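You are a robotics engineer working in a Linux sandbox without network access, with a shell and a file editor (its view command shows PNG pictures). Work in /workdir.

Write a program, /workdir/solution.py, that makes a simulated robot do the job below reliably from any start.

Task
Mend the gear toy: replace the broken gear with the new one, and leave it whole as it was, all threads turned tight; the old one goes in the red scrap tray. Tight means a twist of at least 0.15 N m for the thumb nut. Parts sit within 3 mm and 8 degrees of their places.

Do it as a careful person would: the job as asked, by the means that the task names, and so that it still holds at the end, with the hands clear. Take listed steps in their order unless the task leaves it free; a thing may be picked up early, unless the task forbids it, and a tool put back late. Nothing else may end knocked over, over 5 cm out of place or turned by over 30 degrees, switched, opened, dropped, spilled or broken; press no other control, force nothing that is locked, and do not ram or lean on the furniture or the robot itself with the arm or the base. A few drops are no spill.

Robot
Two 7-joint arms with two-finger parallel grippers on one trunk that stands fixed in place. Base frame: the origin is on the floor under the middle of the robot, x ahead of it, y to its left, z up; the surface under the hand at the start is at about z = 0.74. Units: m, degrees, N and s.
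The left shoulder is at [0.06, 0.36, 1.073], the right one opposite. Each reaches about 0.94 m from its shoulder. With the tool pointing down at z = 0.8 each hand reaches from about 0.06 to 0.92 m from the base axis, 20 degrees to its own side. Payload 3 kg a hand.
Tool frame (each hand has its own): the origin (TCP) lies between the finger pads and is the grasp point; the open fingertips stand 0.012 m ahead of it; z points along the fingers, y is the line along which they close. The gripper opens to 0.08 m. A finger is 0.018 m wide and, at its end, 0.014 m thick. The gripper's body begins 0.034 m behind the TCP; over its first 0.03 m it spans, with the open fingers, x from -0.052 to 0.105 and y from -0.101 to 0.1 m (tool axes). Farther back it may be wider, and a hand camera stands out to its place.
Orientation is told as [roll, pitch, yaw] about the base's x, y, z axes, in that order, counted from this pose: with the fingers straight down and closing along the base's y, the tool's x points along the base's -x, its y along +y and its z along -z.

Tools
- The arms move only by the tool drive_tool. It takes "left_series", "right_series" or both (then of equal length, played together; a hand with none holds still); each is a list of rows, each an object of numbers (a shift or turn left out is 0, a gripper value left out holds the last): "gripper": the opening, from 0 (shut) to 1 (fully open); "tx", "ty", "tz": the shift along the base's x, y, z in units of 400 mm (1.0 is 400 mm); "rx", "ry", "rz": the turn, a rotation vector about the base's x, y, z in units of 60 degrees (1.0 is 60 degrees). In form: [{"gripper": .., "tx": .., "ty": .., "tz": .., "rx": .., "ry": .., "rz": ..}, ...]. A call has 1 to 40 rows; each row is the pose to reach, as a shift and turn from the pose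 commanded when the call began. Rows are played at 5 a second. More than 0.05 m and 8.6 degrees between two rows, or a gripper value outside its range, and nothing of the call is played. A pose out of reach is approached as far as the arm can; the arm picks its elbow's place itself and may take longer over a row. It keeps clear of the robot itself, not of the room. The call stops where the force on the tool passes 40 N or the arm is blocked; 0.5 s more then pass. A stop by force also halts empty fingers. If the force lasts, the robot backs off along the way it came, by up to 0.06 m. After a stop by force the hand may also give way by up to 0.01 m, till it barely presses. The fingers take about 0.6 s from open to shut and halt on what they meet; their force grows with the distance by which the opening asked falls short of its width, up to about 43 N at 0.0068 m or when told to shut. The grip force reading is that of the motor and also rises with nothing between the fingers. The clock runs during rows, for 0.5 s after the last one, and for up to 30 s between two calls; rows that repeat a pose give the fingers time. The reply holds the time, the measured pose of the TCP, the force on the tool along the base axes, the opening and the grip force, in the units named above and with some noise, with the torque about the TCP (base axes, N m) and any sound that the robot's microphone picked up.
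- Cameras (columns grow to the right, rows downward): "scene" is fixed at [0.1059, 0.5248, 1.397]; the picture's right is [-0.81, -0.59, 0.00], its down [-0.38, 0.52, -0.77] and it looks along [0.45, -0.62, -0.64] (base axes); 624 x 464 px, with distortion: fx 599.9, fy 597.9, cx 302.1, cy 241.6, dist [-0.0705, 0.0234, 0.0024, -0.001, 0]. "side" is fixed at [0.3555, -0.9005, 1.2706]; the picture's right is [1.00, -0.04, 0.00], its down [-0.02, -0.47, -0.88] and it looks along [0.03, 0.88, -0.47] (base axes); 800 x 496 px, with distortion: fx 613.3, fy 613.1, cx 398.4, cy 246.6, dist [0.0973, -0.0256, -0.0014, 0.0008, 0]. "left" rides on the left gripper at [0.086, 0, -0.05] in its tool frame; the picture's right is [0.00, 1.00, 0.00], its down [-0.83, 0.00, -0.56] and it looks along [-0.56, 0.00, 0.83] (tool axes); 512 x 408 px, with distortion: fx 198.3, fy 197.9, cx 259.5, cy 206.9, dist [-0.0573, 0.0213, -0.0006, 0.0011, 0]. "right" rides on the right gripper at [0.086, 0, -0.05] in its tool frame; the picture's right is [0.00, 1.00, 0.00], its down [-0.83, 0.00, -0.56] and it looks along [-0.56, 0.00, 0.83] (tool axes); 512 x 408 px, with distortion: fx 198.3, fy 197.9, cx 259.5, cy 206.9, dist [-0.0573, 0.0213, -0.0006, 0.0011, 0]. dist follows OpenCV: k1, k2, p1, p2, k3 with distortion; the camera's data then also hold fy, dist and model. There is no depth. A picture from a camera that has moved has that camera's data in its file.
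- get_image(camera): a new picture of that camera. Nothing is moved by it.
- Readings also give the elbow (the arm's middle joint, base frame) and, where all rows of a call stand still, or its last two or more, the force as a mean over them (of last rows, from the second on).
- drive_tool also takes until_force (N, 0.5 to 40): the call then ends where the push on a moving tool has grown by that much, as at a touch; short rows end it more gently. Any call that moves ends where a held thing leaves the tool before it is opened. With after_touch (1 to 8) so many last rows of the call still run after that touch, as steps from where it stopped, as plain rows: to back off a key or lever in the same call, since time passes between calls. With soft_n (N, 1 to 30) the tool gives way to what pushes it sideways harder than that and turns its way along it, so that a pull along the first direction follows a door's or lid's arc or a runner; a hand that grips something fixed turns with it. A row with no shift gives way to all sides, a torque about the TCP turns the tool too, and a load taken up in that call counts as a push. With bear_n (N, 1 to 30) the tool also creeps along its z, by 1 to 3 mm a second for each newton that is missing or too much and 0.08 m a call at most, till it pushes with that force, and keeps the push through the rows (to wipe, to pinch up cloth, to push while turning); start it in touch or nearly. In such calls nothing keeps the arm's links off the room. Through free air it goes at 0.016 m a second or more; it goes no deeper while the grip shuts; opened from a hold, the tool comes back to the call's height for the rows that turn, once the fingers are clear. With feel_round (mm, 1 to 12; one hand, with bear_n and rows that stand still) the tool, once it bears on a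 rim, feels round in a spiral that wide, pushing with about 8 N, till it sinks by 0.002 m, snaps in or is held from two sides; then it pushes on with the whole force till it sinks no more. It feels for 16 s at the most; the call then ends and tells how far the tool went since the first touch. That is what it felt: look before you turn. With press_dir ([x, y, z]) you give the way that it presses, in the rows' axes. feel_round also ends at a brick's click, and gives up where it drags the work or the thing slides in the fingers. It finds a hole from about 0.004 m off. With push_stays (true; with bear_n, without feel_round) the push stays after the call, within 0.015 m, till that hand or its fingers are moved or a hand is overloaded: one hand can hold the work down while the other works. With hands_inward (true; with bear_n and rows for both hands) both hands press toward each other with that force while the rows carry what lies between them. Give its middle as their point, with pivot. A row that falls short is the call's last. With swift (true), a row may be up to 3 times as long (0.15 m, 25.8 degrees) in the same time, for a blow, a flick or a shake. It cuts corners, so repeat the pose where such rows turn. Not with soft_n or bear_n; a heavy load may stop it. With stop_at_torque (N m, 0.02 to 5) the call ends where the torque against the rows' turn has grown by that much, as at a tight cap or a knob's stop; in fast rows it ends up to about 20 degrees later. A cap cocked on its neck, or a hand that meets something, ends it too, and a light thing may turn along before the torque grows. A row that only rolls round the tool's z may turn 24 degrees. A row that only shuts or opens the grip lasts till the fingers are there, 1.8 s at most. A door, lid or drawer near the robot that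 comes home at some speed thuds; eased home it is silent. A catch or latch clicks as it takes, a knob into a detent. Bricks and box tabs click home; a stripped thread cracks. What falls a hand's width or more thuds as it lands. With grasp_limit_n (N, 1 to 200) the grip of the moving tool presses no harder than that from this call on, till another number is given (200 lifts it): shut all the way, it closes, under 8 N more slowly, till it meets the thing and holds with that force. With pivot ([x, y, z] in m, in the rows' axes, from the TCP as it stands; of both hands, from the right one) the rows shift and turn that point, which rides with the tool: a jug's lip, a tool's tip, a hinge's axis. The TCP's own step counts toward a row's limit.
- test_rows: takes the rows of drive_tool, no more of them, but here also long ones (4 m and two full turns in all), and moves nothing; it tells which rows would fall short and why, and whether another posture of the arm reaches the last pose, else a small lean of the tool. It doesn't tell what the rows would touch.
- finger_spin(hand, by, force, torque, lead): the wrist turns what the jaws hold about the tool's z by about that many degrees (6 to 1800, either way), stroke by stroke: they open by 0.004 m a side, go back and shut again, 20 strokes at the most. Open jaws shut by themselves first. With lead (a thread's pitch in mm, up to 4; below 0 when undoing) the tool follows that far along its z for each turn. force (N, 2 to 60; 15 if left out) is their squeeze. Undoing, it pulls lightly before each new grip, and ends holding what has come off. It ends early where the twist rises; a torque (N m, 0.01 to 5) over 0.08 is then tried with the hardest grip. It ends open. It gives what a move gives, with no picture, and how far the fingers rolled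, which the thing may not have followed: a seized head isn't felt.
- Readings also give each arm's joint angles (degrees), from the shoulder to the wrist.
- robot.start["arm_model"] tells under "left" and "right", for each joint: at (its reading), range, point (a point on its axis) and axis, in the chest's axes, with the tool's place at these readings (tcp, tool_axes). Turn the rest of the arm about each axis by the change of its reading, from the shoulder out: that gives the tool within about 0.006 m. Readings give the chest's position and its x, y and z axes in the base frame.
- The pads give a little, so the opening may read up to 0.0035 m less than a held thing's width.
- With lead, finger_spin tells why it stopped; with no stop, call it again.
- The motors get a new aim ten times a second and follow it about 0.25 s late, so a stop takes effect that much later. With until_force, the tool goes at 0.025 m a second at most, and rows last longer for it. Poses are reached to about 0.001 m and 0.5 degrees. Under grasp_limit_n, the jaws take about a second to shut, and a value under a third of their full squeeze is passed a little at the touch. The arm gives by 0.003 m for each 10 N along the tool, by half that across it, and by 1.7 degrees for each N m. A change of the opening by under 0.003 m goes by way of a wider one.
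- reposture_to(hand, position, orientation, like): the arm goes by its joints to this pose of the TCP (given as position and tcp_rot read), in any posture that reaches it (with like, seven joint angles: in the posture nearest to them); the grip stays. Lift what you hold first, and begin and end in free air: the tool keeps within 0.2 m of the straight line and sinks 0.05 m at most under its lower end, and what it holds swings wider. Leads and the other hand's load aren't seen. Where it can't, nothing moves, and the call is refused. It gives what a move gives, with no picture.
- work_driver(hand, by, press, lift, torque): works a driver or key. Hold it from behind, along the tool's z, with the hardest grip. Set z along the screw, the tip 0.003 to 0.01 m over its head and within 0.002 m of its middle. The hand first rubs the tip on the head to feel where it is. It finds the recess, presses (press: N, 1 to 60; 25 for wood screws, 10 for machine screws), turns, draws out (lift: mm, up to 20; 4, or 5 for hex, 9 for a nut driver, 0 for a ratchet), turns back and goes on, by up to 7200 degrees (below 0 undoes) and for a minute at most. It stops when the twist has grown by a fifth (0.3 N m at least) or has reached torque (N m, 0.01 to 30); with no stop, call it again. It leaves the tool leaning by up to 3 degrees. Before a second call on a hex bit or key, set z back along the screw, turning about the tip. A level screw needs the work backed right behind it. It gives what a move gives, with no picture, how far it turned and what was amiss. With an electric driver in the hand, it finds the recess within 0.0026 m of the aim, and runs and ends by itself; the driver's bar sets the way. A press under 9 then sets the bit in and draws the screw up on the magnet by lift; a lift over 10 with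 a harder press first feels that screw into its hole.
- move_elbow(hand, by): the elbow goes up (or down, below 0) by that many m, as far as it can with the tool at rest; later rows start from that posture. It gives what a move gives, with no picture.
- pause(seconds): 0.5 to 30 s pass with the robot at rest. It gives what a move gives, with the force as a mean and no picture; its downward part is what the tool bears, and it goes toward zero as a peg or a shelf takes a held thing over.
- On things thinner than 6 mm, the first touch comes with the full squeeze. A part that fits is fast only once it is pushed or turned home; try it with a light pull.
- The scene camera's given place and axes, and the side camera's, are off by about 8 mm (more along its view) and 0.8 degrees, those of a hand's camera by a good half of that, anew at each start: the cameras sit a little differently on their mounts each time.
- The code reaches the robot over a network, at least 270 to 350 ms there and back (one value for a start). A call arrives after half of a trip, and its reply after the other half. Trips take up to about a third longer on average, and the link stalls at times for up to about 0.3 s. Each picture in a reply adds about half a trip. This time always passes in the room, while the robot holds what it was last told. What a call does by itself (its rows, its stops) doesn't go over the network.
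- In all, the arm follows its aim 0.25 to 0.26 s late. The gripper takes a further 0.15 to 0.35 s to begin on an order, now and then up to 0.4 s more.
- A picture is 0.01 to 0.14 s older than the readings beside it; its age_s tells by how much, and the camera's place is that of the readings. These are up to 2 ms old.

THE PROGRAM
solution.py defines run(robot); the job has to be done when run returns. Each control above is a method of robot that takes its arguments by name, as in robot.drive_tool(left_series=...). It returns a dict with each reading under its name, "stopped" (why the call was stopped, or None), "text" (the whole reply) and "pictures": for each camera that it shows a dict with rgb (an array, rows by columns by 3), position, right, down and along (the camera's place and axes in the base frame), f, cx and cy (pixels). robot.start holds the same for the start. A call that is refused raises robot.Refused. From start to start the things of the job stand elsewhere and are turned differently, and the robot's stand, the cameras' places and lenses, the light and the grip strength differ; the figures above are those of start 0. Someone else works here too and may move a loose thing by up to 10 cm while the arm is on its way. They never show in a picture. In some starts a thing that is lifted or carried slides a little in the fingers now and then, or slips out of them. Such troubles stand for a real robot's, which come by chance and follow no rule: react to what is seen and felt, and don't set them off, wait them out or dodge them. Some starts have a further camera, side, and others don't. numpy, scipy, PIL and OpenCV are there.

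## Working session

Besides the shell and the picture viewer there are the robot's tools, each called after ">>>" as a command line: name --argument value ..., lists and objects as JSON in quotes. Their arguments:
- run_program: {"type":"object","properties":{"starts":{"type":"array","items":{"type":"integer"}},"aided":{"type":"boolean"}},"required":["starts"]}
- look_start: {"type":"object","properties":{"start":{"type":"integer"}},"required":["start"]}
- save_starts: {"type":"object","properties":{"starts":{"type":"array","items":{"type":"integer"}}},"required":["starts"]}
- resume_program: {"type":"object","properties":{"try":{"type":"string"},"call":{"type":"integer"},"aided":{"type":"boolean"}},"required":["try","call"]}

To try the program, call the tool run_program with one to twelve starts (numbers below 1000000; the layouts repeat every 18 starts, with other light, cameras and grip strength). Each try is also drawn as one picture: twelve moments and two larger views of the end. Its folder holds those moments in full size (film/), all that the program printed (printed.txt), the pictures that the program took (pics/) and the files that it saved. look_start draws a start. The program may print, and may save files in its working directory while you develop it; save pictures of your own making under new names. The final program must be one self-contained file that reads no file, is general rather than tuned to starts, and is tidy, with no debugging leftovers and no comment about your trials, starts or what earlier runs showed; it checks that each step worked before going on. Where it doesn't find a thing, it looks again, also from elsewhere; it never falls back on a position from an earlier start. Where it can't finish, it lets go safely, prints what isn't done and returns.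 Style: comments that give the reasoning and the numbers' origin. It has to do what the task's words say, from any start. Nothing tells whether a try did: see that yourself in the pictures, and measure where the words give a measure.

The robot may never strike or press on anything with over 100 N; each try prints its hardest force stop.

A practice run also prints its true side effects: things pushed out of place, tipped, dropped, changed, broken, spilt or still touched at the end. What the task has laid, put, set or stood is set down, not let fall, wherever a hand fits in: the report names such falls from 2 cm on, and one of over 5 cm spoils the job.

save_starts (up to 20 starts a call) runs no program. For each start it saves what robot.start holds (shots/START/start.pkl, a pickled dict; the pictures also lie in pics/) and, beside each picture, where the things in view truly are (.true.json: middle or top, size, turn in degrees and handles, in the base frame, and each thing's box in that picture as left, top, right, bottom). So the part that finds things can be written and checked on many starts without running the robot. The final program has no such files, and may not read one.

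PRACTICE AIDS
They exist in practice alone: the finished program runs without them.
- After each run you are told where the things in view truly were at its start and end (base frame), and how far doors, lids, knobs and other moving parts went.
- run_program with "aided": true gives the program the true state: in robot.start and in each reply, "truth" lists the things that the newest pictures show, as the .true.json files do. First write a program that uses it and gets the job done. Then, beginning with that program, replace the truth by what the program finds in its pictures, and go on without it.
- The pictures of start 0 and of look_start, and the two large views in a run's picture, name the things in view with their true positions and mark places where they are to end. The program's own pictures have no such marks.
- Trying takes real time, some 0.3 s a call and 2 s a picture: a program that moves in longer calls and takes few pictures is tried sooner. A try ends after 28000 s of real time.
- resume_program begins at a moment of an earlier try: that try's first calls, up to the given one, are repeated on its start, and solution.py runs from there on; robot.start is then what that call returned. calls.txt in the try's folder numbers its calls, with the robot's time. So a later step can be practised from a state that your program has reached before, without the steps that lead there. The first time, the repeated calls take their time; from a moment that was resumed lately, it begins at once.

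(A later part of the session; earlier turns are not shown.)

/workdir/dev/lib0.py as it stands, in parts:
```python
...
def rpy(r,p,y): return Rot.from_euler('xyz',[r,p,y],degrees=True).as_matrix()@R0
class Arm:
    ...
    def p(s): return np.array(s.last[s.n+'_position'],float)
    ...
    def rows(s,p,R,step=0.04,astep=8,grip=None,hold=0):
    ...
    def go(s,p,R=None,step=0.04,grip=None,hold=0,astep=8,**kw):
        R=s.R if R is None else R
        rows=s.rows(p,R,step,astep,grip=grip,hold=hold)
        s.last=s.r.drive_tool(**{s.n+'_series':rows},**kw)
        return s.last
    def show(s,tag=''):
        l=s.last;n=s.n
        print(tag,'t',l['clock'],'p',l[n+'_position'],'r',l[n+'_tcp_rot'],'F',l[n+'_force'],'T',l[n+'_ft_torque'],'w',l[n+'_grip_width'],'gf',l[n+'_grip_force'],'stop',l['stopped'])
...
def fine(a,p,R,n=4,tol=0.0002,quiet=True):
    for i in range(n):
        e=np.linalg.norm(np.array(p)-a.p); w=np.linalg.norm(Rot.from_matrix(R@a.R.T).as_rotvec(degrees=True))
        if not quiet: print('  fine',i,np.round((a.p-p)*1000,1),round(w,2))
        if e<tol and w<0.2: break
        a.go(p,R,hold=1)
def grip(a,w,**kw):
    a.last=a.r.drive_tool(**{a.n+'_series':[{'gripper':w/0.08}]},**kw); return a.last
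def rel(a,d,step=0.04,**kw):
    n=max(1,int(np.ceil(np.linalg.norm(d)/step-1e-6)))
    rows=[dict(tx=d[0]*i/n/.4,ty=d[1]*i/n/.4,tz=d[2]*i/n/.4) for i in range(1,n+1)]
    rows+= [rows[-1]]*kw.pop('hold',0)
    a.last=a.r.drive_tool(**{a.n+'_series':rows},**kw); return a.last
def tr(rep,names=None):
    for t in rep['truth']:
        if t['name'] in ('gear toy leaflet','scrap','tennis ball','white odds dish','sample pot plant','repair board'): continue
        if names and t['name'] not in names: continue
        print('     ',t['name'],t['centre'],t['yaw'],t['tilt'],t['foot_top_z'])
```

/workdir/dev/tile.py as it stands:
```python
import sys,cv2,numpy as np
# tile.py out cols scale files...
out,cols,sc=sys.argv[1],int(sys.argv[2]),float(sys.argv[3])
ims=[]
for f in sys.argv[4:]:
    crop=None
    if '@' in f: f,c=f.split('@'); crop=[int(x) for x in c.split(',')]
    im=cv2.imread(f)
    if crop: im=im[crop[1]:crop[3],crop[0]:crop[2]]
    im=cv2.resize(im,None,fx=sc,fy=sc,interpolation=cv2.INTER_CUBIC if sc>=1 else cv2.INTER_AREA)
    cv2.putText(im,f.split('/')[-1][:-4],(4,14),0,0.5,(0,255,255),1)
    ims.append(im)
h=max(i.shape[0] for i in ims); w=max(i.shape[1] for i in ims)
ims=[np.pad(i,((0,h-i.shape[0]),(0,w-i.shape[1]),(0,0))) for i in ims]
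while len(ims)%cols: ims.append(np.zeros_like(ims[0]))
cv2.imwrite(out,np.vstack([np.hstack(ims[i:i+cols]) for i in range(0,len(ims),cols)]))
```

```bash
cd /workdir; cat >> dev/lib0.py <<'E'
def Rz(a): return Rot.from_euler('z',a,degrees=True).as_matrix()
def tool(yaw,lean=0):
    # lean>0: the hand's back leans to the camera's side
    return Rz(yaw)@rpy(0,-lean,0)
def short(rep):
    print('\n'.join(l for l in rep['text'].split('\n') if not l.startswith(('left_','right_','chest','clock'))))
E
cat dev/lib0.py > solution.py; cat >> solution.py <<'E'
def run(robot):
    a=Arm(robot,'right'); b=Arm(robot,'left')
    c=np.array([0.3804,-0.0892,0]); yaw=-89.7
    u=np.array([np.cos(np.radians(yaw)),np.sin(np.radians(yaw)),0]); v=np.array([-u[1],u[0],0]); Z=np.array([0,0,1.])
    P=lambda x,y,z:c+u*x+v*y+Z*z
    log=[]
    def snap(tag,cam='right'):
        r=robot.get_image(camera=cam)
        log.append((tag,r)); return r
    RL=tool(yaw,25)
    b.go(P(-0.042,0,0.9),RL,grip=0.0); b.show('L'); short(b.last)
    fine(b,P(-0.042,0,0.845),RL,n=2); b.show('L'); snap('l','left')
    rel(b,[0,0,-0.02],step=0.002,until_force=3); b.show('touch'); short(b.last)
    b.last=robot.drive_tool(left_series=[{}]*8,bear_n=25,press_dir=[0,0,-1],push_stays=True); b.show('bear'); short(b.last)
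    R=tool(yaw+180)
    a.last=b.last
    a.go(P(0.12,0,0.95),R,grip=0.045); a.show('R'); short(a.last)
    a.go(P(0.1,0,0.87),R); a.show('R'); short(a.last)
    print(robot.test_rows(right_series=a.rows(P(0.042,0,0.86),R,step=0.005))['text'])
    snap('s','side');snap('s','scene')
    a.go(P(0.042,0,0.86),R,step=0.01); a.show('R'); short(a.last)
    if np.linalg.norm(a.p-P(0.042,0,0.86))<0.004:
        fine(a,P(0.042,0,0.834),R,n=3); a.show('R'); short(a.last)
        snap('s','side')
        grip(a,0); a.show('grip')
        for i in range(14):
            rel(a,[0,0,0.001],hold=2); a.show('pull'); print('   L',a.last['left_force'],a.last['left_position'])
        tr(snap('pulled'))
        rel(a,[0,0,0.04]); tr(snap('up'))
    pickle.dump(log,open('log.pkl','wb'))
E
```

```text
(no output)
```

>>> run_program --starts '[15]' --aided true

```text
start 15: the program ran to its end; ended at 50 s after 34 calls; force stops 1, the hardest at 40 N; side effects: sp crank is still touched; sp flower is still touched; picture: runs/004_start15/film.png
truly, at the start (base frame, m): gear toy base middle [0.38, -0.089, 0.777], turned -90.0 degrees; crank gear middle [0.38, -0.047, 0.788], turned -75.0 degrees; flower gear middle [0.381, -0.131, 0.788], turned -75.0 degrees; new gear middle [0.494, -0.236, 0.759], turned 116.0 degrees; gear cover middle [0.38, -0.089, 0.795], turned -90.0 degrees; thumb nut middle [0.38, -0.005, 0.801], turned -90.0 degrees; thumb nut middle [0.381, -0.173, 0.801], turned -90.0 degrees; crank middle [0.383, -0.058, 0.819], turned -75.0 degrees; flower wheel middle [0.381, -0.133, 0.816], turned -75.0 degrees; broken gear middle [0.383, -0.089, 0.778], turned -90.0 degrees; scrap top [0.474, 0.161, 0.753], turned -90.0 degrees; red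 scrap tray middle [0.474, 0.161, 0.761], turned -90.0 degrees; gear toy leaflet middle [0.743, 0.01, 0.873], turned -87.0 degrees; repair board middle [0.396, -0.11, 0.744], turned -90.0 degrees; sample pot plant middle [0.874, -0.44, 0.851], turned -90.0 degrees; tennis ball middle [0.634, 0.42, 0.777], turned 101.0 degrees
truly, at the end (base frame, m): gear toy base middle [0.381, -0.09, 0.777], turned -90.0 degrees; crank gear middle [0.381, -0.048, 0.788], turned -75.0 degrees; flower gear middle [0.381, -0.132, 0.788], turned -75.0 degrees; new gear middle [0.494, -0.236, 0.759], turned 116.0 degrees; gear cover middle [0.381, -0.09, 0.795], turned -90.0 degrees; thumb nut middle [0.38, -0.006, 0.801], turned -90.0 degrees; thumb nut middle [0.381, -0.174, 0.801], turned -90.0 degrees; crank middle [0.384, -0.059, 0.819], turned -75.0 degrees; flower wheel middle [0.38, -0.134, 0.87], turned -75.0 degrees; broken gear middle [0.384, -0.09, 0.778], turned -90.0 degrees; repair board middle [0.396, -0.11, 0.744], turned -90.0 degrees; red scrap tray middle [0.475, 0.161, 0.761], turned -90.0 degrees; gear toy leaflet middle [0.743, 0.01, 0.873], turned -87.0 degrees
199 gf 29.2 stop None
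   L [-0.5, 0.4, 1.0] [0.3809, -0.0482, 0.8381]
pull t 40.2 p [0.3809, -0.1318, 0.8431] r [0.0, -0.1, 90.3] F [-0.1, 0.8, -0.3] T [0.01, 0.02, -0.02] w 0.0199 gf 28.9 stop None
   L [-0.5, 0.2, 0.4] [0.3809, -0.0482, 0.8381]
pull t 41.6 p [0.3808, -0.1319, 0.8443] r [0.1, -0.1, 90.3] F [-0.5, -0.2, 0.3] T [0.03, 0.0, 0.0] w 0.0199 gf 28.9 stop None
   L [-0.2, 0.3, 1.1] [0.3809, -0.0482, 0.8381]
pull t 43.1 p [0.3808, -0.1317, 0.8452] r [0.1, -0.1, 90.3] F [-0.9, 0.6, 0.0] T [0.0, 0.01, 0.03] w 0.0199 gf 28.6 stop None
   L [0.2, -0.1, 1.2] [0.3809, -0.0482, 0.8381]
pull t 44.5 p [0.3809, -0.1316, 0.8467] r [0.1, -0.1, 90.3] F [0.0, 0.4, -0.4] T [-0.01, 0.02, -0.03] w 0.0199 gf 29.3 stop None
   L [-0.8, 0.9, 0.8] [0.3809, -0.0482, 0.8381]
pull t 46.0 p [0.381, -0.1317, 0.8479] r [0.1, -0.1, 90.3] F [-0.5, -0.3, 0.1] T [-0.02, -0.02, -0.01] w 0.0199 gf 28.5 stop None
   L [-0.2, 0.0, 1.1] [0.3809, -0.0482, 0.8381]
pull t 47.5 p [0.3808, -0.1316, 0.8487] r [0.1, -0.1, 90.3] F [0.3, -0.1, -0.5] T [0.01, 0.01, -0.01] w 0.0199 gf 28.5 stop None
   L [0.2, 0.4, 1.6] [0.3809, -0.0482, 0.8381]
      gear toy base [0.381, -0.09, 0.777] -90.0 0 [0.749, 0.805]
      crank gear [0.381, -0.048, 0.788] -75.0 0 [0.768, 0.808]
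      flower gear [0.381, -0.132, 0.788] -75.0 0 [0.768, 0.808]
      new gear [0.494, -0.236, 0.759] 116.0 0 [0.749, 0.769]
      gear cover [0.381, -0.09, 0.795] -90.0 0 [0.79, 0.801]
      thumb nut [0.38, -0.006, 0.801] -90.0 0 [0.794, 0.808]
      thumb nut [0.381, -0.174, 0.801] -90.0 0 [0.794, 0.808]
      crank [0.384, -0.059, 0.819] -75.0 0 [0.797, 0.841]
      flower wheel [0.382, -0.133, 0.83] -75.0 0 [0.81, 0.849]
      broken gear [0.384, -0.09, 0.778] -90.0 0 [0.768, 0.788]
      red scrap tray [0.475, 0.161, 0.761] -90.0 0 [0.749, 0.773]
      gear toy base [0.381, -0.09, 0.777] -90.0 0 [0.749, 0.805]
      crank gear [0.381, -0.048, 0.788] -75.0 1 [0.768, 0.808]
      flower gear [0.381, -0.132, 0.788] -75.0 0 [0.768, 0.808]
      new gear [0.494, -0.236, 0.759] 116.0 0 [0.749, 0.769]
      gear cover [0.381, -0.09, 0.795] -90.0 0 [0.79, 0.801]
      thumb nut [0.38, -0.006, 0.801] -90.0 0 [0.794, 0.808]
      thumb nut [0.381, -0.174, 0.801] -90.0 0 [0.794, 0.808]
      crank [0.384, -0.059, 0.819] -75.0 1 [0.797, 0.841]
      flower wheel [0.38, -0.134, 0.87] -75.0 0 [0.851, 0.889]
      broken gear [0.384, -0.09, 0.778] -90.0 0 [0.768, 0.788]
      red scrap tray [0.475, 0.161, 0.761] -90.0 0 [0.749, 0.773]
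```

```bash
cd /workdir; cut -c1-260 $(ls -d runs/* | tail -1)/printed.txt | head -70
```

```text
L t 3.2 p [0.3798, -0.048, 0.8987] r [0.0, -25.1, -89.6] F [-0.6, 0.3, -0.1] T [0.0, -0.05, -0.03] w 0.0 gf 22.1 stop None
left joints allow a turn about the tool's z of: [210.0, -200.0]
L t 5.8 p [0.381, -0.0475, 0.845] r [0.0, -25.1, -89.6] F [0.6, 0.3, -0.4] T [-0.04, 0.05, 0.0] w 0.0 gf 22.1 stop None
touch t 8.3 p [0.3796, -0.0482, 0.8378] r [0.0, -25.1, -89.6] F [0.1, 0.5, 0.9] T [0.01, -0.01, 0.0] w 0.0 gf 22.3 stop stopped in row 6 (left hand): the force on the tool changed by as much as was asked; the commanded pose now lies on the row's line, as far a
left joints allow a turn about the tool's z of: [210.0, -220.0]
stopped in row 6 (left hand): the force on the tool changed by as much as was asked; the commanded pose now lies on the row's line, as far along as the tool got
bear t 10.7 p [0.3797, -0.048, 0.8376] r [0.2, -25.2, -89.7] F [-3.3, 1.2, 24.5] T [0.07, 0.14, -0.01] w 0.0 gf 22.0 stop None
left joints allow a turn about the tool's z of: [210.0, -220.0]
R t 14.0 p [0.381, -0.2088, 0.9502] r [-0.1, 0.2, 90.2] F [0.3, -0.8, 0.0] T [0.02, 0.0, 0.03] w 0.0452 gf 0.1 stop None
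right joints allow a turn about the tool's z of: [230.0, -190.0]
R t 15.4 p [0.3801, -0.1887, 0.8688] r [0.0, 0.2, 90.6] F [0.4, 0.3, 0.4] T [0.02, -0.02, 0.03] w 0.0452 gf 0.0 stop None
right joints allow a turn about the tool's z of: [180.0, -150.0]
every row is in reach
R t 20.8 p [0.3812, -0.1332, 0.8615] r [0.0, -0.4, 89.9] F [0.4, 0.3, -1.1] T [0.0, 0.03, -0.01] w 0.0452 gf 0.1 stop None
right joints allow a turn about the tool's z of: [30.0, -200.0]
R t 24.7 p [0.3808, -0.1316, 0.8343] r [0.1, -0.1, 90.4] F [-0.2, -0.5, -0.1] T [0.0, 0.0, -0.02] w 0.045 gf 0.1 stop None
right joints allow a turn about the tool's z of: [160.0, -200.0]
stops so far: 1, the hardest at 40 N
grip t 27.1 p [0.3808, -0.1315, 0.8353] r [0.1, -0.1, 90.3] F [-1.1, -1.2, 9.4] T [-0.08, 0.18, -0.01] w 0.0199 gf 29.4 stop None
pull t 28.6 p [0.3807, -0.1315, 0.8353] r [0.1, -0.1, 90.3] F [0.2, 0.3, 0.5] T [0.0, 0.02, 0.03] w 0.0199 gf 28.9 stop None
   L [0.0, 0.0, 1.6] [0.3805, -0.0483, 0.838]
pull t 30.0 p [0.3809, -0.1318, 0.8367] r [0.0, -0.1, 90.3] F [0.2, -0.7, -0.6] T [0.0, -0.01, 0.0] w 0.0199 gf 29.5 stop None
   L [-0.5, -0.2, 0.6] [0.3805, -0.0483, 0.838]
pull t 31.4 p [0.3807, -0.1318, 0.8369] r [0.1, -0.1, 90.3] F [-0.2, -0.3, -3.6] T [0.01, 0.05, 0.02] w 0.0199 gf 28.7 stop None
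   L [-1.0, 0.3, 1.4] [0.3805, -0.0483, 0.838]
pull t 32.9 p [0.3807, -0.1319, 0.8369] r [0.1, -0.1, 90.3] F [-0.2, -0.7, -3.2] T [0.04, 0.01, 0.01] w 0.0199 gf 29.4 stop None
   L [-0.7, 0.0, 1.4] [0.3805, -0.0483, 0.838]
pull t 34.5 p [0.3807, -0.1318, 0.8378] r [0.1, -0.1, 90.4] F [-0.2, 0.3, -4.8] T [0.01, 0.01, 0.0] w 0.0199 gf 29.5 stop None
   L [-0.5, -0.5, 2.0] [0.3809, -0.0481, 0.8385]
pull t 35.9 p [0.381, -0.1318, 0.8404] r [0.0, -0.1, 90.3] F [0.1, 0.0, -0.1] T [0.06, 0.02, 0.0] w 0.0199 gf 29.4 stop None
   L [-0.6, 0.1, 1.1] [0.3808, -0.0482, 0.8381]
pull t 37.3 p [0.3809, -0.1319, 0.8413] r [0.1, -0.1, 90.3] F [0.2, -0.1, -0.4] T [-0.01, 0.02, -0.01] w 0.0199 gf 29.2 stop None
   L [-0.7, 0.2, 1.3] [0.3809, -0.0482, 0.8381]
pull t 38.8 p [0.3809, -0.1318, 0.8423] r [0.1, -0.1, 90.3] F [-0.2, 1.3, -0.3] T [-0.01, 0.01, 0.03] w 0.0199 gf 29.2 stop None
   L [-0.5, 0.4, 1.0] [0.3809, -0.0482, 0.8381]
pull t 40.2 p [0.3809, -0.1318, 0.8431] r [0.0, -0.1, 90.3] F [-0.1, 0.8, -0.3] T [0.01, 0.02, -0.02] w 0.0199 gf 28.9 stop None
   L [-0.5, 0.2, 0.4] [0.3809, -0.0482, 0.8381]
pull t 41.6 p [0.3808, -0.1319, 0.8443] r [0.1, -0.1, 90.3] F [-0.5, -0.2, 0.3] T [0.03, 0.0, 0.0] w 0.0199 gf 28.9 stop None
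   L [-0.2, 0.3, 1.1] [0.3809, -0.0482, 0.8381]
pull t 43.1 p [0.3808, -0.1317, 0.8452] r [0.1, -0.1, 90.3] F [-0.9, 0.6, 0.0] T [0.0, 0.01, 0.03] w 0.0199 gf 28.6 stop None
   L [0.2, -0.1, 1.2] [0.3809, -0.0482, 0.8381]
pull t 44.5 p [0.3809, -0.1316, 0.8467] r [0.1, -0.1, 90.3] F [0.0, 0.4, -0.4] T [-0.01, 0.02, -0.03] w 0.0199 gf 29.3 stop None
   L [-0.8, 0.9, 0.8] [0.3809, -0.0482, 0.8381]
pull t 46.0 p [0.381, -0.1317, 0.8479] r [0.1, -0.1, 90.3] F [-0.5, -0.3, 0.1] T [-0.02, -0.02, -0.01] w 0.0199 gf 28.5 stop None
   L [-0.2, 0.0, 1.1] [0.3809, -0.0482, 0.8381]
pull t 47.5 p [0.3808, -0.1316, 0.8487] r [0.1, -0.1, 90.3] F [0.3, -0.1, -0.5] T [0.01, 0.01, -0.01] w 0.0199 gf 28.5 stop None
   L [0.2, 0.4, 1.6] [0.3809, -0.0482, 0.8381]
      gear toy base [0.381, -0.09, 0.777] -90.0 0 [0.749, 0.805]
      crank gear [0.381, -0.048, 0.788] -75.0 0 [0.768, 0.808]
      flower gear [0.381, -0.132, 0.788] -75.0 0 [0.768, 0.808]
      new gear [0.494, -0.236, 0.759] 116.0 0 [0.749, 0.769]
      gear cover [0.381, -0.09, 0.795] -90.0 0 [0.79, 0.801]
      thumb nut [0.38, -0.006, 0.801] -90.0 0 [0.794, 0.808]
      thumb nut [0.381, -0.174, 0.801] -90.0 0 [0.794, 0.808]
      crank [0.384, -0.059, 0.819] -75.0 0 [0.797, 0.841]
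      flower wheel [0.382, -0.133, 0.83] -75.0 0 [0.81, 0.849]
      broken gear [0.384, -0.09, 0.778] -90.0 0 [0.768, 0.788]
      red scrap tray [0.475, 0.161, 0.761] -90.0 0 [0.749, 0.773]
      gear toy base [0.381, -0.09, 0.777] -90.0 0 [0.749, 0.805]
      crank gear [0.381, -0.048, 0.788] -75.0 1 [0.768, 0.808]
      flower gear [0.381, -0.132, 0.788] -75.0 0 [0.768, 0.808]
      new gear [0.494, -0.236, 0.759] 116.0 0 [0.749, 0.769]
      gear cover [0.381, -0.09, 0.795] -90.0 0 [0.79, 0.801]
      thumb nut [0.38, -0.006, 0.801] -90.0 0 [0.794, 0.808]
      thumb nut [0.381, -0.174, 0.801] -90.0 0 [0.794, 0.808]
      crank [0.384, -0.059, 0.819] -75.0 1 [0.797, 0.841]
      flower wheel [0.38, -0.134, 0.87] -75.0 0 [0.851, 0.889]
      broken gear [0.384, -0.09, 0.778] -90.0 0 [0.768, 0.788]
      red scrap tray [0.475, 0.161, 0.761] -90.0 0 [0.749, 0.773]
```

```bash
cd /workdir; R=$(ls -d runs/* | tail -1); ls $R/pics $R/film | tr '\n' ' '; python3 dev/tile.py dev/a.png 2 1.2 $(ls $R/pics/0[1-9]*_side.png | head -2)  $(ls $R/pics/0[1-9]*_right.png | tail -1) $(ls $R/pics/00[1-9]*_left.png | tail -1)
```

```text
runs/004_start15/film: 00_0s.png 01_6s.png 02_14s.png 03_14s.png 04_17s.png 05_22s.png 06_29s.png 07_34s.png 08_40s.png 09_40s.png 10_46s.png 11_50s.png  runs/004_start15/pics: 000_left.json 000_left.png 000_right.json 000_right.png 000_scene.json 000_scene.png 000_side.json 000_side.png 005_left.json 005_left.png 012_side.json 012_side.png 013_scene.json 013_scene.png 019_side.json 019_side.png 039_right.json 039_right.png 041_right.json 041_right.png 
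```

View /workdir/dev/a.png

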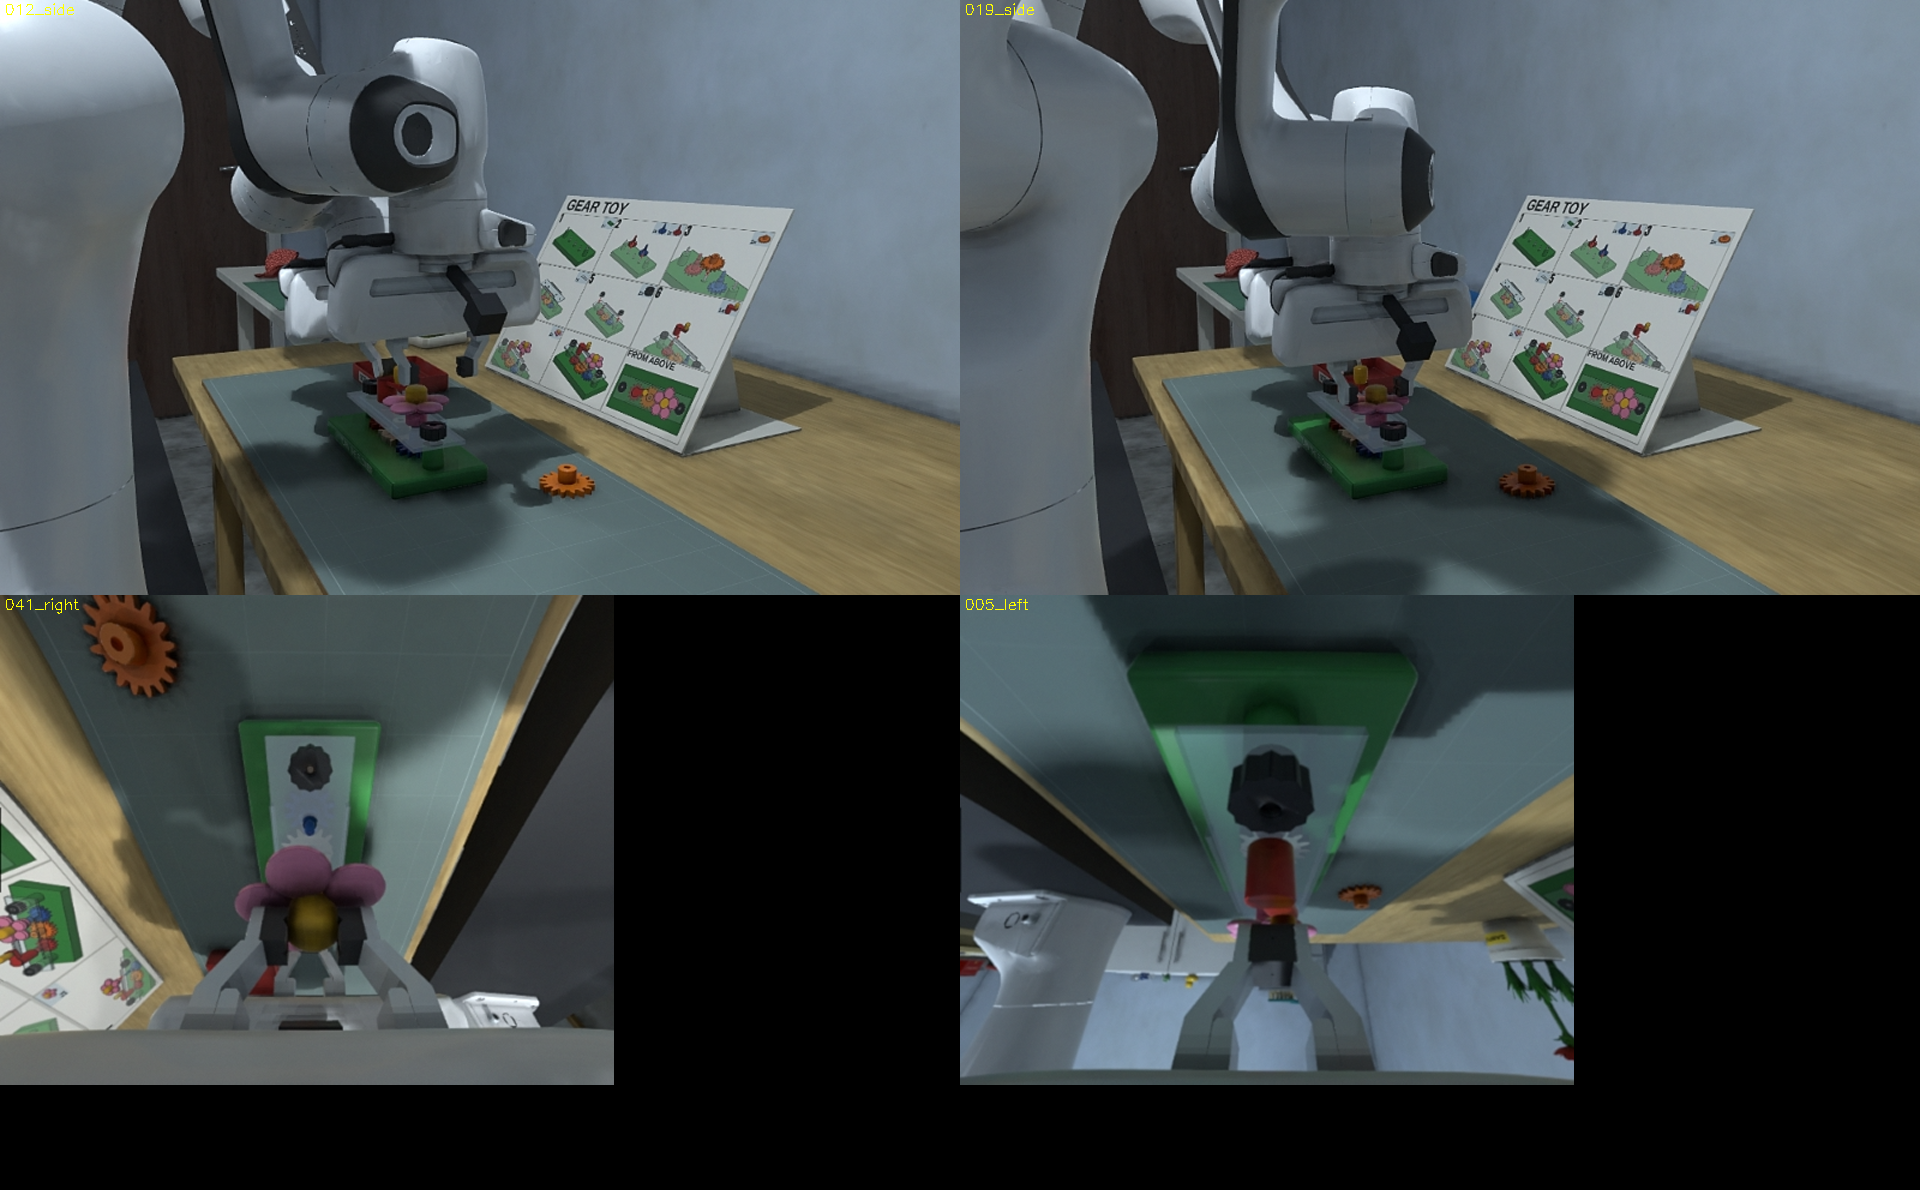

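View /workdir/runs/004_start15/film.png

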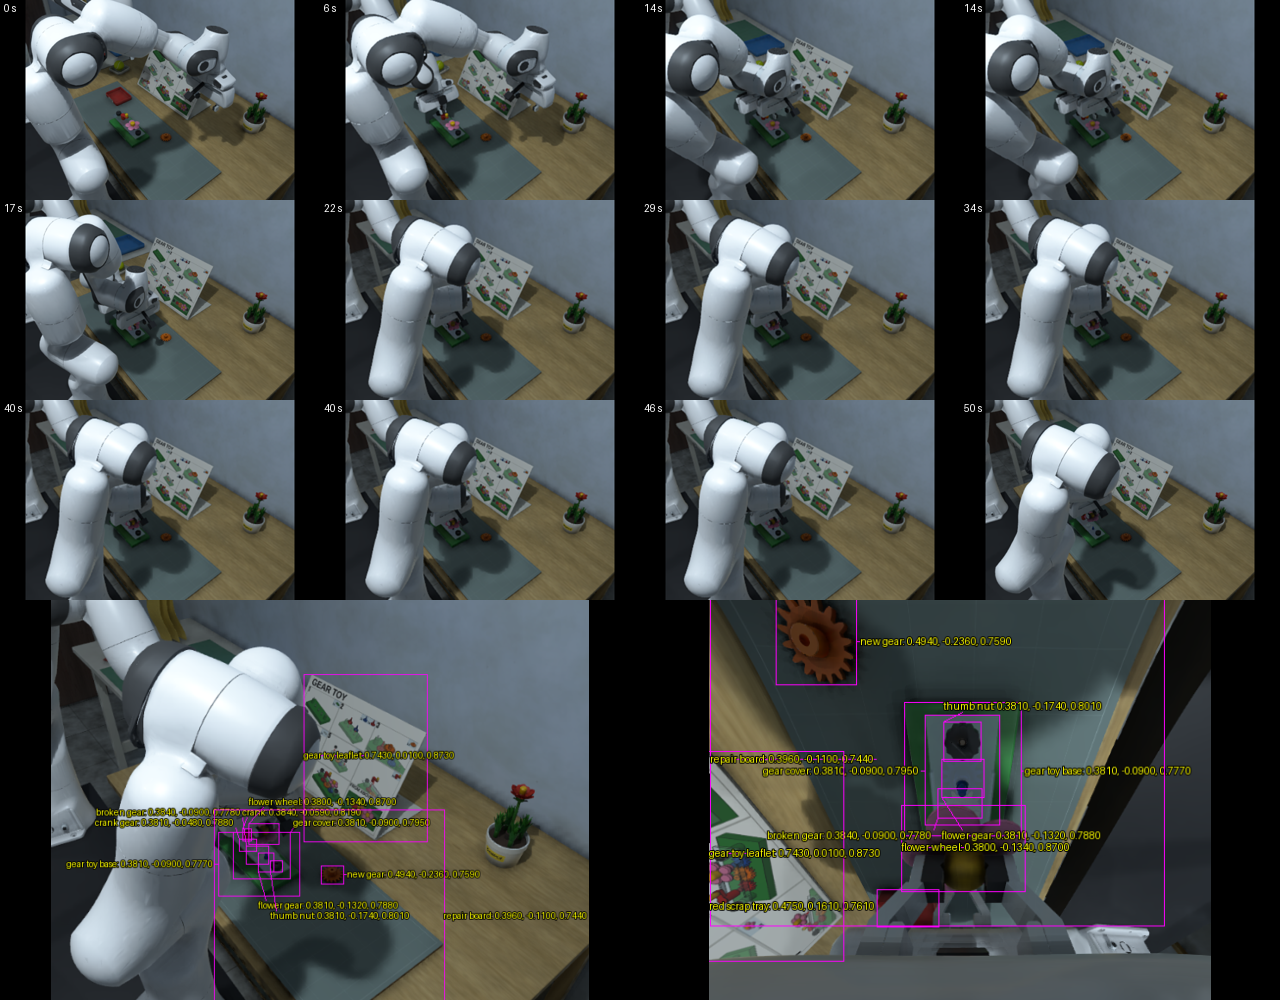

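```bash
cd /workdir; cat >> dev/lib0.py <<'E'
class X:
    def __init__(s,robot,c,yaw):
        s.robot=robot; s.a=Arm(robot,'right'); s.b=Arm(robot,'left'); s.c=np.array([c[0],c[1],0]); s.yaw=yaw
        s.u=np.array([np.cos(np.radians(yaw)),np.sin(np.radians(yaw)),0]); s.v=np.array([-s.u[1],s.u[0],0]); s.log=[]
    def P(s,x,y,z): return s.c+s.u*x+s.v*y+np.array([0,0,z])
    def snap(s,tag,cam='right'):
        r=s.robot.get_image(camera=cam); s.log.append((tag,r)); pickle.dump(s.log,open('log.pkl','wb')); return r
    def hold(s,h,p,R,w,N=20):
        h.go(p+[0,0,0.06],R,grip=w); fine(h,p+[0,0,0.006],R,n=2)
        rel(h,[0,0,-0.016],step=0.002,until_force=3); h.show('touch')
        h.last=s.robot.drive_tool(**{h.n+'_series':[{}]*5},bear_n=N,press_dir=[0,0,-1],push_stays=True); h.show('bear')
    def park(s,h,p,w):
        h.go([p[0],p[1],h.p[2]]); h.go(p+[0,0,0.008]); 
        rel(h,[0,0,-0.02],step=0.002,until_force=2); h.show('down')
        grip(h,w); rel(h,[0,0,0.04]); s.snap('parked',h.n);  rel(h,[0,0,0.08])
def _show(s,tag=''):
    l=s.last;n=s.n
    print(tag,n[0],l['clock'],l[n+'_position'],l[n+'_tcp_rot'],'F',l.get(n+'_mean force',l[n+'_force']),'T',l[n+'_ft_torque'],'w',l[n+'_grip_width'],(l['stopped'] or '')[:60])
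Arm.show=_show
E
cat dev/lib0.py > solution.py; cat >> solution.py <<'E'
def run(robot):
    x=X(robot,(0.3804,-0.0892),-89.7); a,b,P,yaw=x.a,x.b,x.P,x.yaw
    x.hold(b,P(-0.042,0,0.838),tool(yaw,28),0)
    R=tool(yaw+180)
    a.go(P(0.1,0,0.9),R,grip=0.04); a.go(P(0.042,0,0.86),R,step=0.02); fine(a,P(0.042,0,0.838),R,n=3); a.show('at')
    grip(a,0); a.show('grip')
    for i in range(6):
        rel(a,[0,0,0.001],hold=2); a.show('pull')
    rel(a,[0,0,0.04]); x.snap('up')
    x.park(a,P(0.2,-0.04,0.79),0.04)
    rel(b,[0,0,0.08]); b.go(P(-0.2,0,0.95),tool(yaw))
    a.go(P(0.0,0,0.86),R,grip=0.08); x.snap('shaft');  a.go(P(-0.02,0,0.86),tool(yaw+180,-0)); 
    x.hold(a,P(0.042,0,0.809),tool(yaw+180,28),0.018)
    R=tool(yaw+15)
    b.go(P(-0.042,0,0.87),R,grip=0.04);  fine(b,P(-0.042,0,0.816),R,n=3); b.show('at'); x.snap('crank','left')
    grip(b,0); b.show('grip')
    for i in range(8):
        rel(b,[0,0,0.001],hold=2); b.show('pull')
    rel(b,[0,0,0.04]); x.snap('up','left')
    x.park(b,P(-0.17,-0.04,0.768),0.04)
    rel(a,[0,0,0.08]); a.go(P(0.25,0,0.95),tool(yaw+90))
    R=tool(yaw+90)
    b.go(P(-0.084,0,0.86),R);  fine(b,P(-0.084,0,0.809),R,n=3); b.show('at'); tr(x.snap('nut','left'))
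E
```

```text
(no output)
```

>>> run_program --starts '[15]' --aided true

```text
start 15: the program ran to its end; ended at 101 s after 66 calls; force stops 3, the hardest at 43 N; side effects: sp crank is still touched; picture: runs/005_start15/film.png
truly, at the start (base frame, m): gear toy base middle [0.38, -0.089, 0.777], turned -90.0 degrees; crank gear middle [0.38, -0.047, 0.788], turned -75.0 degrees; flower gear middle [0.381, -0.131, 0.788], turned -75.0 degrees; new gear middle [0.494, -0.236, 0.759], turned 116.0 degrees; gear cover middle [0.38, -0.089, 0.795], turned -90.0 degrees; thumb nut middle [0.38, -0.005, 0.801], turned -90.0 degrees; thumb nut middle [0.381, -0.173, 0.801], turned -90.0 degrees; crank middle [0.383, -0.058, 0.819], turned -75.0 degrees; flower wheel middle [0.381, -0.133, 0.816], turned -75.0 degrees; broken gear middle [0.383, -0.089, 0.778], turned -90.0 degrees; scrap top [0.474, 0.161, 0.753], turned -90.0 degrees; red scrap tray middle [0.474, 0.161, 0.761], turned -90.0 degrees; gear toy leaflet middle [0.743, 0.01, 0.873], turned -87.0 degrees; repair board middle [0.396, -0.11, 0.744], turned -90.0 degrees; sample pot plant middle [0.874, -0.44, 0.851], turned -90.0 degrees; tennis ball middle [0.634, 0.42, 0.777], turned 101.0 degrees
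truly, at the end (base frame, m): gear toy base middle [0.382, -0.09, 0.777], turned -90.0 degrees; crank gear middle [0.381, -0.047, 0.788], turned -75.0 degrees; flower gear middle [0.382, -0.132, 0.788], turned -75.0 degrees; new gear middle [0.494, -0.236, 0.759], turned 116.0 degrees; gear cover middle [0.382, -0.09, 0.795], turned -90.0 degrees; thumb nut middle [0.381, -0.006, 0.801], turned -90.0 degrees; thumb nut middle [0.382, -0.174, 0.801], turned -90.0 degrees; crank middle [0.384, -0.057, 0.82], turned -75.0 degrees; flower wheel middle [0.342, -0.291, 0.768], turned -79.0 degrees; broken gear middle [0.385, -0.09, 0.778], turned -90.0 degrees; scrap top [0.475, 0.161, 0.753], turned -90.0 degrees; repair board middle [0.396, -0.11, 0.744], turned -90.0 degrees; red scrap tray middle [0.475, 0.161, 0.761], turned -90.0 degrees; gear toy leaflet middle [0.743, 0.01, 0.873], turned -87.0 degrees
 -0.01, 0.03] w 0.0195 
down r 38.7 [0.3413, -0.2889, 0.8094] [-0.2, -0.2, 90.2] F [-0.2, 0.0, -0.9] T [-0.01, -0.02, -0.01] w 0.0192 
touch r 57.4 [0.3811, -0.1314, 0.8093] [0.3, -27.9, 90.1] F [-0.4, 0.2, 0.5] T [0.01, 0.02, -0.01] w 0.0175 stopped in row 5 (right hand): the force on the tool changed
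bear r 59.2 [0.3814, -0.1312, 0.8091] [0.1, -28.0, 90.2] F [-3.44, -0.52, 19.5] T [-0.02, -0.04, -0.02] w 0.0171 
at l 64.6 [0.3794, -0.0202, 0.8833] [0.0, 0.2, -77.5] F [0.0, 0.2, 1.0] T [0.04, -0.02, 0.0] w 0.0402 
grip l 66.6 [0.3792, -0.0201, 0.8834] [0.0, 0.2, -77.5] F [0.12, 0.09, -0.05] T [0.0, 0.0, 0.01] w 0.0 
pull l 68.0 [0.3802, -0.0201, 0.8844] [0.0, 0.2, -77.5] F [0.13, -0.1, 0.13] T [-0.01, -0.02, 0.01] w 0.0 
pull l 69.5 [0.3796, -0.0199, 0.8856] [0.0, 0.2, -77.5] F [0.17, 0.03, -0.06] T [-0.01, -0.02, -0.01] w 0.0 
pull l 71.0 [0.3802, -0.0191, 0.8867] [0.0, 0.2, -77.5] F [-0.08, -0.13, -0.05] T [-0.03, 0.01, 0.04] w 0.0 
pull l 72.4 [0.3805, -0.0195, 0.8884] [0.0, 0.2, -77.5] F [-0.25, 0.03, -0.13] T [-0.03, 0.02, 0.0] w 0.0 
pull l 73.8 [0.3804, -0.0194, 0.8884] [0.0, 0.2, -77.5] F [0.22, -0.12, 0.25] T [-0.01, -0.01, 0.01] w 0.0 
pull l 75.3 [0.3797, -0.0191, 0.89] [0.0, 0.2, -77.5] F [0.25, 0.25, -0.06] T [-0.01, -0.02, 0.0] w 0.0 
pull l 76.8 [0.3795, -0.0189, 0.8912] [0.0, 0.2, -77.5] F [0.08, 0.34, -0.17] T [0.03, 0.01, 0.02] w 0.0 
pull l 78.2 [0.3799, -0.0196, 0.8923] [0.0, 0.2, -77.5] F [0.08, 0.04, 0.1] T [0.0, -0.05, -0.01] w 0.0 
down l 85.6 [0.3388, 0.0808, 0.7613] [0.0, 0.2, -77.4] F [-1.7, 1.7, 4.6] T [-0.02, 0.01, 0.01] w 0.0 stopped in row 10 (left hand): the force on the tool changed
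at l 100.8 [0.3845, -0.0089, 0.8347] [-1.6, -0.6, -0.1] F [1.1, 0.6, 4.0] T [-0.09, 0.05, 0.04] w 0.0366 stopped in row 2 (left hand): the force on the tool passed i
      gear toy base [0.382, -0.09, 0.777] -90.0 0 [0.749, 0.805]
      crank gear [0.381, -0.048, 0.788] -75.0 0 [0.768, 0.808]
      flower gear [0.382, -0.132, 0.788] -75.0 0 [0.768, 0.808]
      new gear [0.494, -0.236, 0.759] 116.0 0 [0.749, 0.769]
      gear cover [0.382, -0.09, 0.795] -90.0 0 [0.79, 0.801]
      thumb nut [0.381, -0.006, 0.801] -90.0 0 [0.794, 0.808]
      thumb nut [0.382, -0.174, 0.801] -90.0 0 [0.794, 0.808]
      crank [0.384, -0.058, 0.819] -75.0 0 [0.797, 0.841]
      flower wheel [0.342, -0.291, 0.768] -79.0 0 [0.749, 0.787]
      broken gear [0.385, -0.09, 0.778] -90.0 0 [0.768, 0.788]
      red scrap tray [0.475, 0.161, 0.761] -90.0 0 [0.749, 0.773]
```

```bash
cd /workdir; R=$(ls -d runs/* | tail -1); head -14 $R/printed.txt; tail -2 $R/calls.txt; python3 dev/tile.py dev/a.png 3 1.25 $(ls $R/pics/*.png | grep -v /000_)
```

```text
touch l 7.6 [0.3792, -0.0478, 0.8382] [0.0, -27.9, -89.4] F [0.3, -0.4, 0.3] T [0.02, -0.01, 0.01] w 0.0 stopped in row 5 (left hand): the force on the tool changed 
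bear l 9.4 [0.3795, -0.048, 0.838] [0.2, -28.1, -89.6] F [-2.43, 1.78, 18.41] T [0.06, 0.11, -0.01] w 0.0 
at r 20.5 [0.3809, -0.1315, 0.8377] [-0.2, -0.2, 90.2] F [0.3, -0.1, 0.2] T [-0.01, -0.01, 0.02] w 0.0398 
grip r 21.9 [0.3806, -0.1315, 0.8378] [-0.2, -0.2, 90.2] F [-0.35, 0.01, 0.08] T [-0.01, -0.03, -0.01] w 0.0195 
pull r 23.5 [0.3813, -0.1313, 0.8387] [0.1, -0.2, 90.2] F [-1.52, 0.17, -0.6] T [0.02, 0.19, 0.01] w 0.0195 
pull r 24.9 [0.3811, -0.1313, 0.8398] [-0.2, -0.2, 90.2] F [0.43, 0.39, -0.43] T [0.01, 0.03, 0.0] w 0.0195 
pull r 26.4 [0.3806, -0.1315, 0.8409] [-0.2, -0.2, 90.2] F [-0.17, 0.02, 0.16] T [0.01, 0.02, 0.01] w 0.0195 
pull r 27.9 [0.3806, -0.1314, 0.8409] [-0.2, -0.2, 90.2] F [0.22, 0.22, -0.37] T [-0.02, 0.0, 0.01] w 0.0195 
pull r 29.3 [0.3814, -0.1319, 0.8421] [-0.2, -0.2, 90.2] F [0.36, -0.02, -0.08] T [-0.01, -0.03, -0.01] w 0.0195 
pull r 30.8 [0.3813, -0.1319, 0.843] [-0.2, -0.2, 90.2] F [0.09, 0.19, -0.08] T [-0.01, -0.01, 0.03] w 0.0195 
down r 38.7 [0.3413, -0.2889, 0.8094] [-0.2, -0.2, 90.2] F [-0.2, 0.0, -0.9] T [-0.01, -0.02, -0.01] w 0.0192 
touch r 57.4 [0.3811, -0.1314, 0.8093] [0.3, -27.9, 90.1] F [-0.4, 0.2, 0.5] T [0.01, 0.02, -0.01] w 0.0175 stopped in row 5 (right hand): the force on the tool changed
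bear r 59.2 [0.3814, -0.1312, 0.8091] [0.1, -28.0, 90.2] F [-3.44, -0.52, 19.5] T [-0.02, -0.04, -0.02] w 0.0171 
at l 64.6 [0.3794, -0.0202, 0.8833] [0.0, 0.2, -77.5] F [0.0, 0.2, 1.0] T [0.04, -0.02, 0.0] w 0.0402 
65 100.8 s drive_tool
66 101.1 s get_image
```

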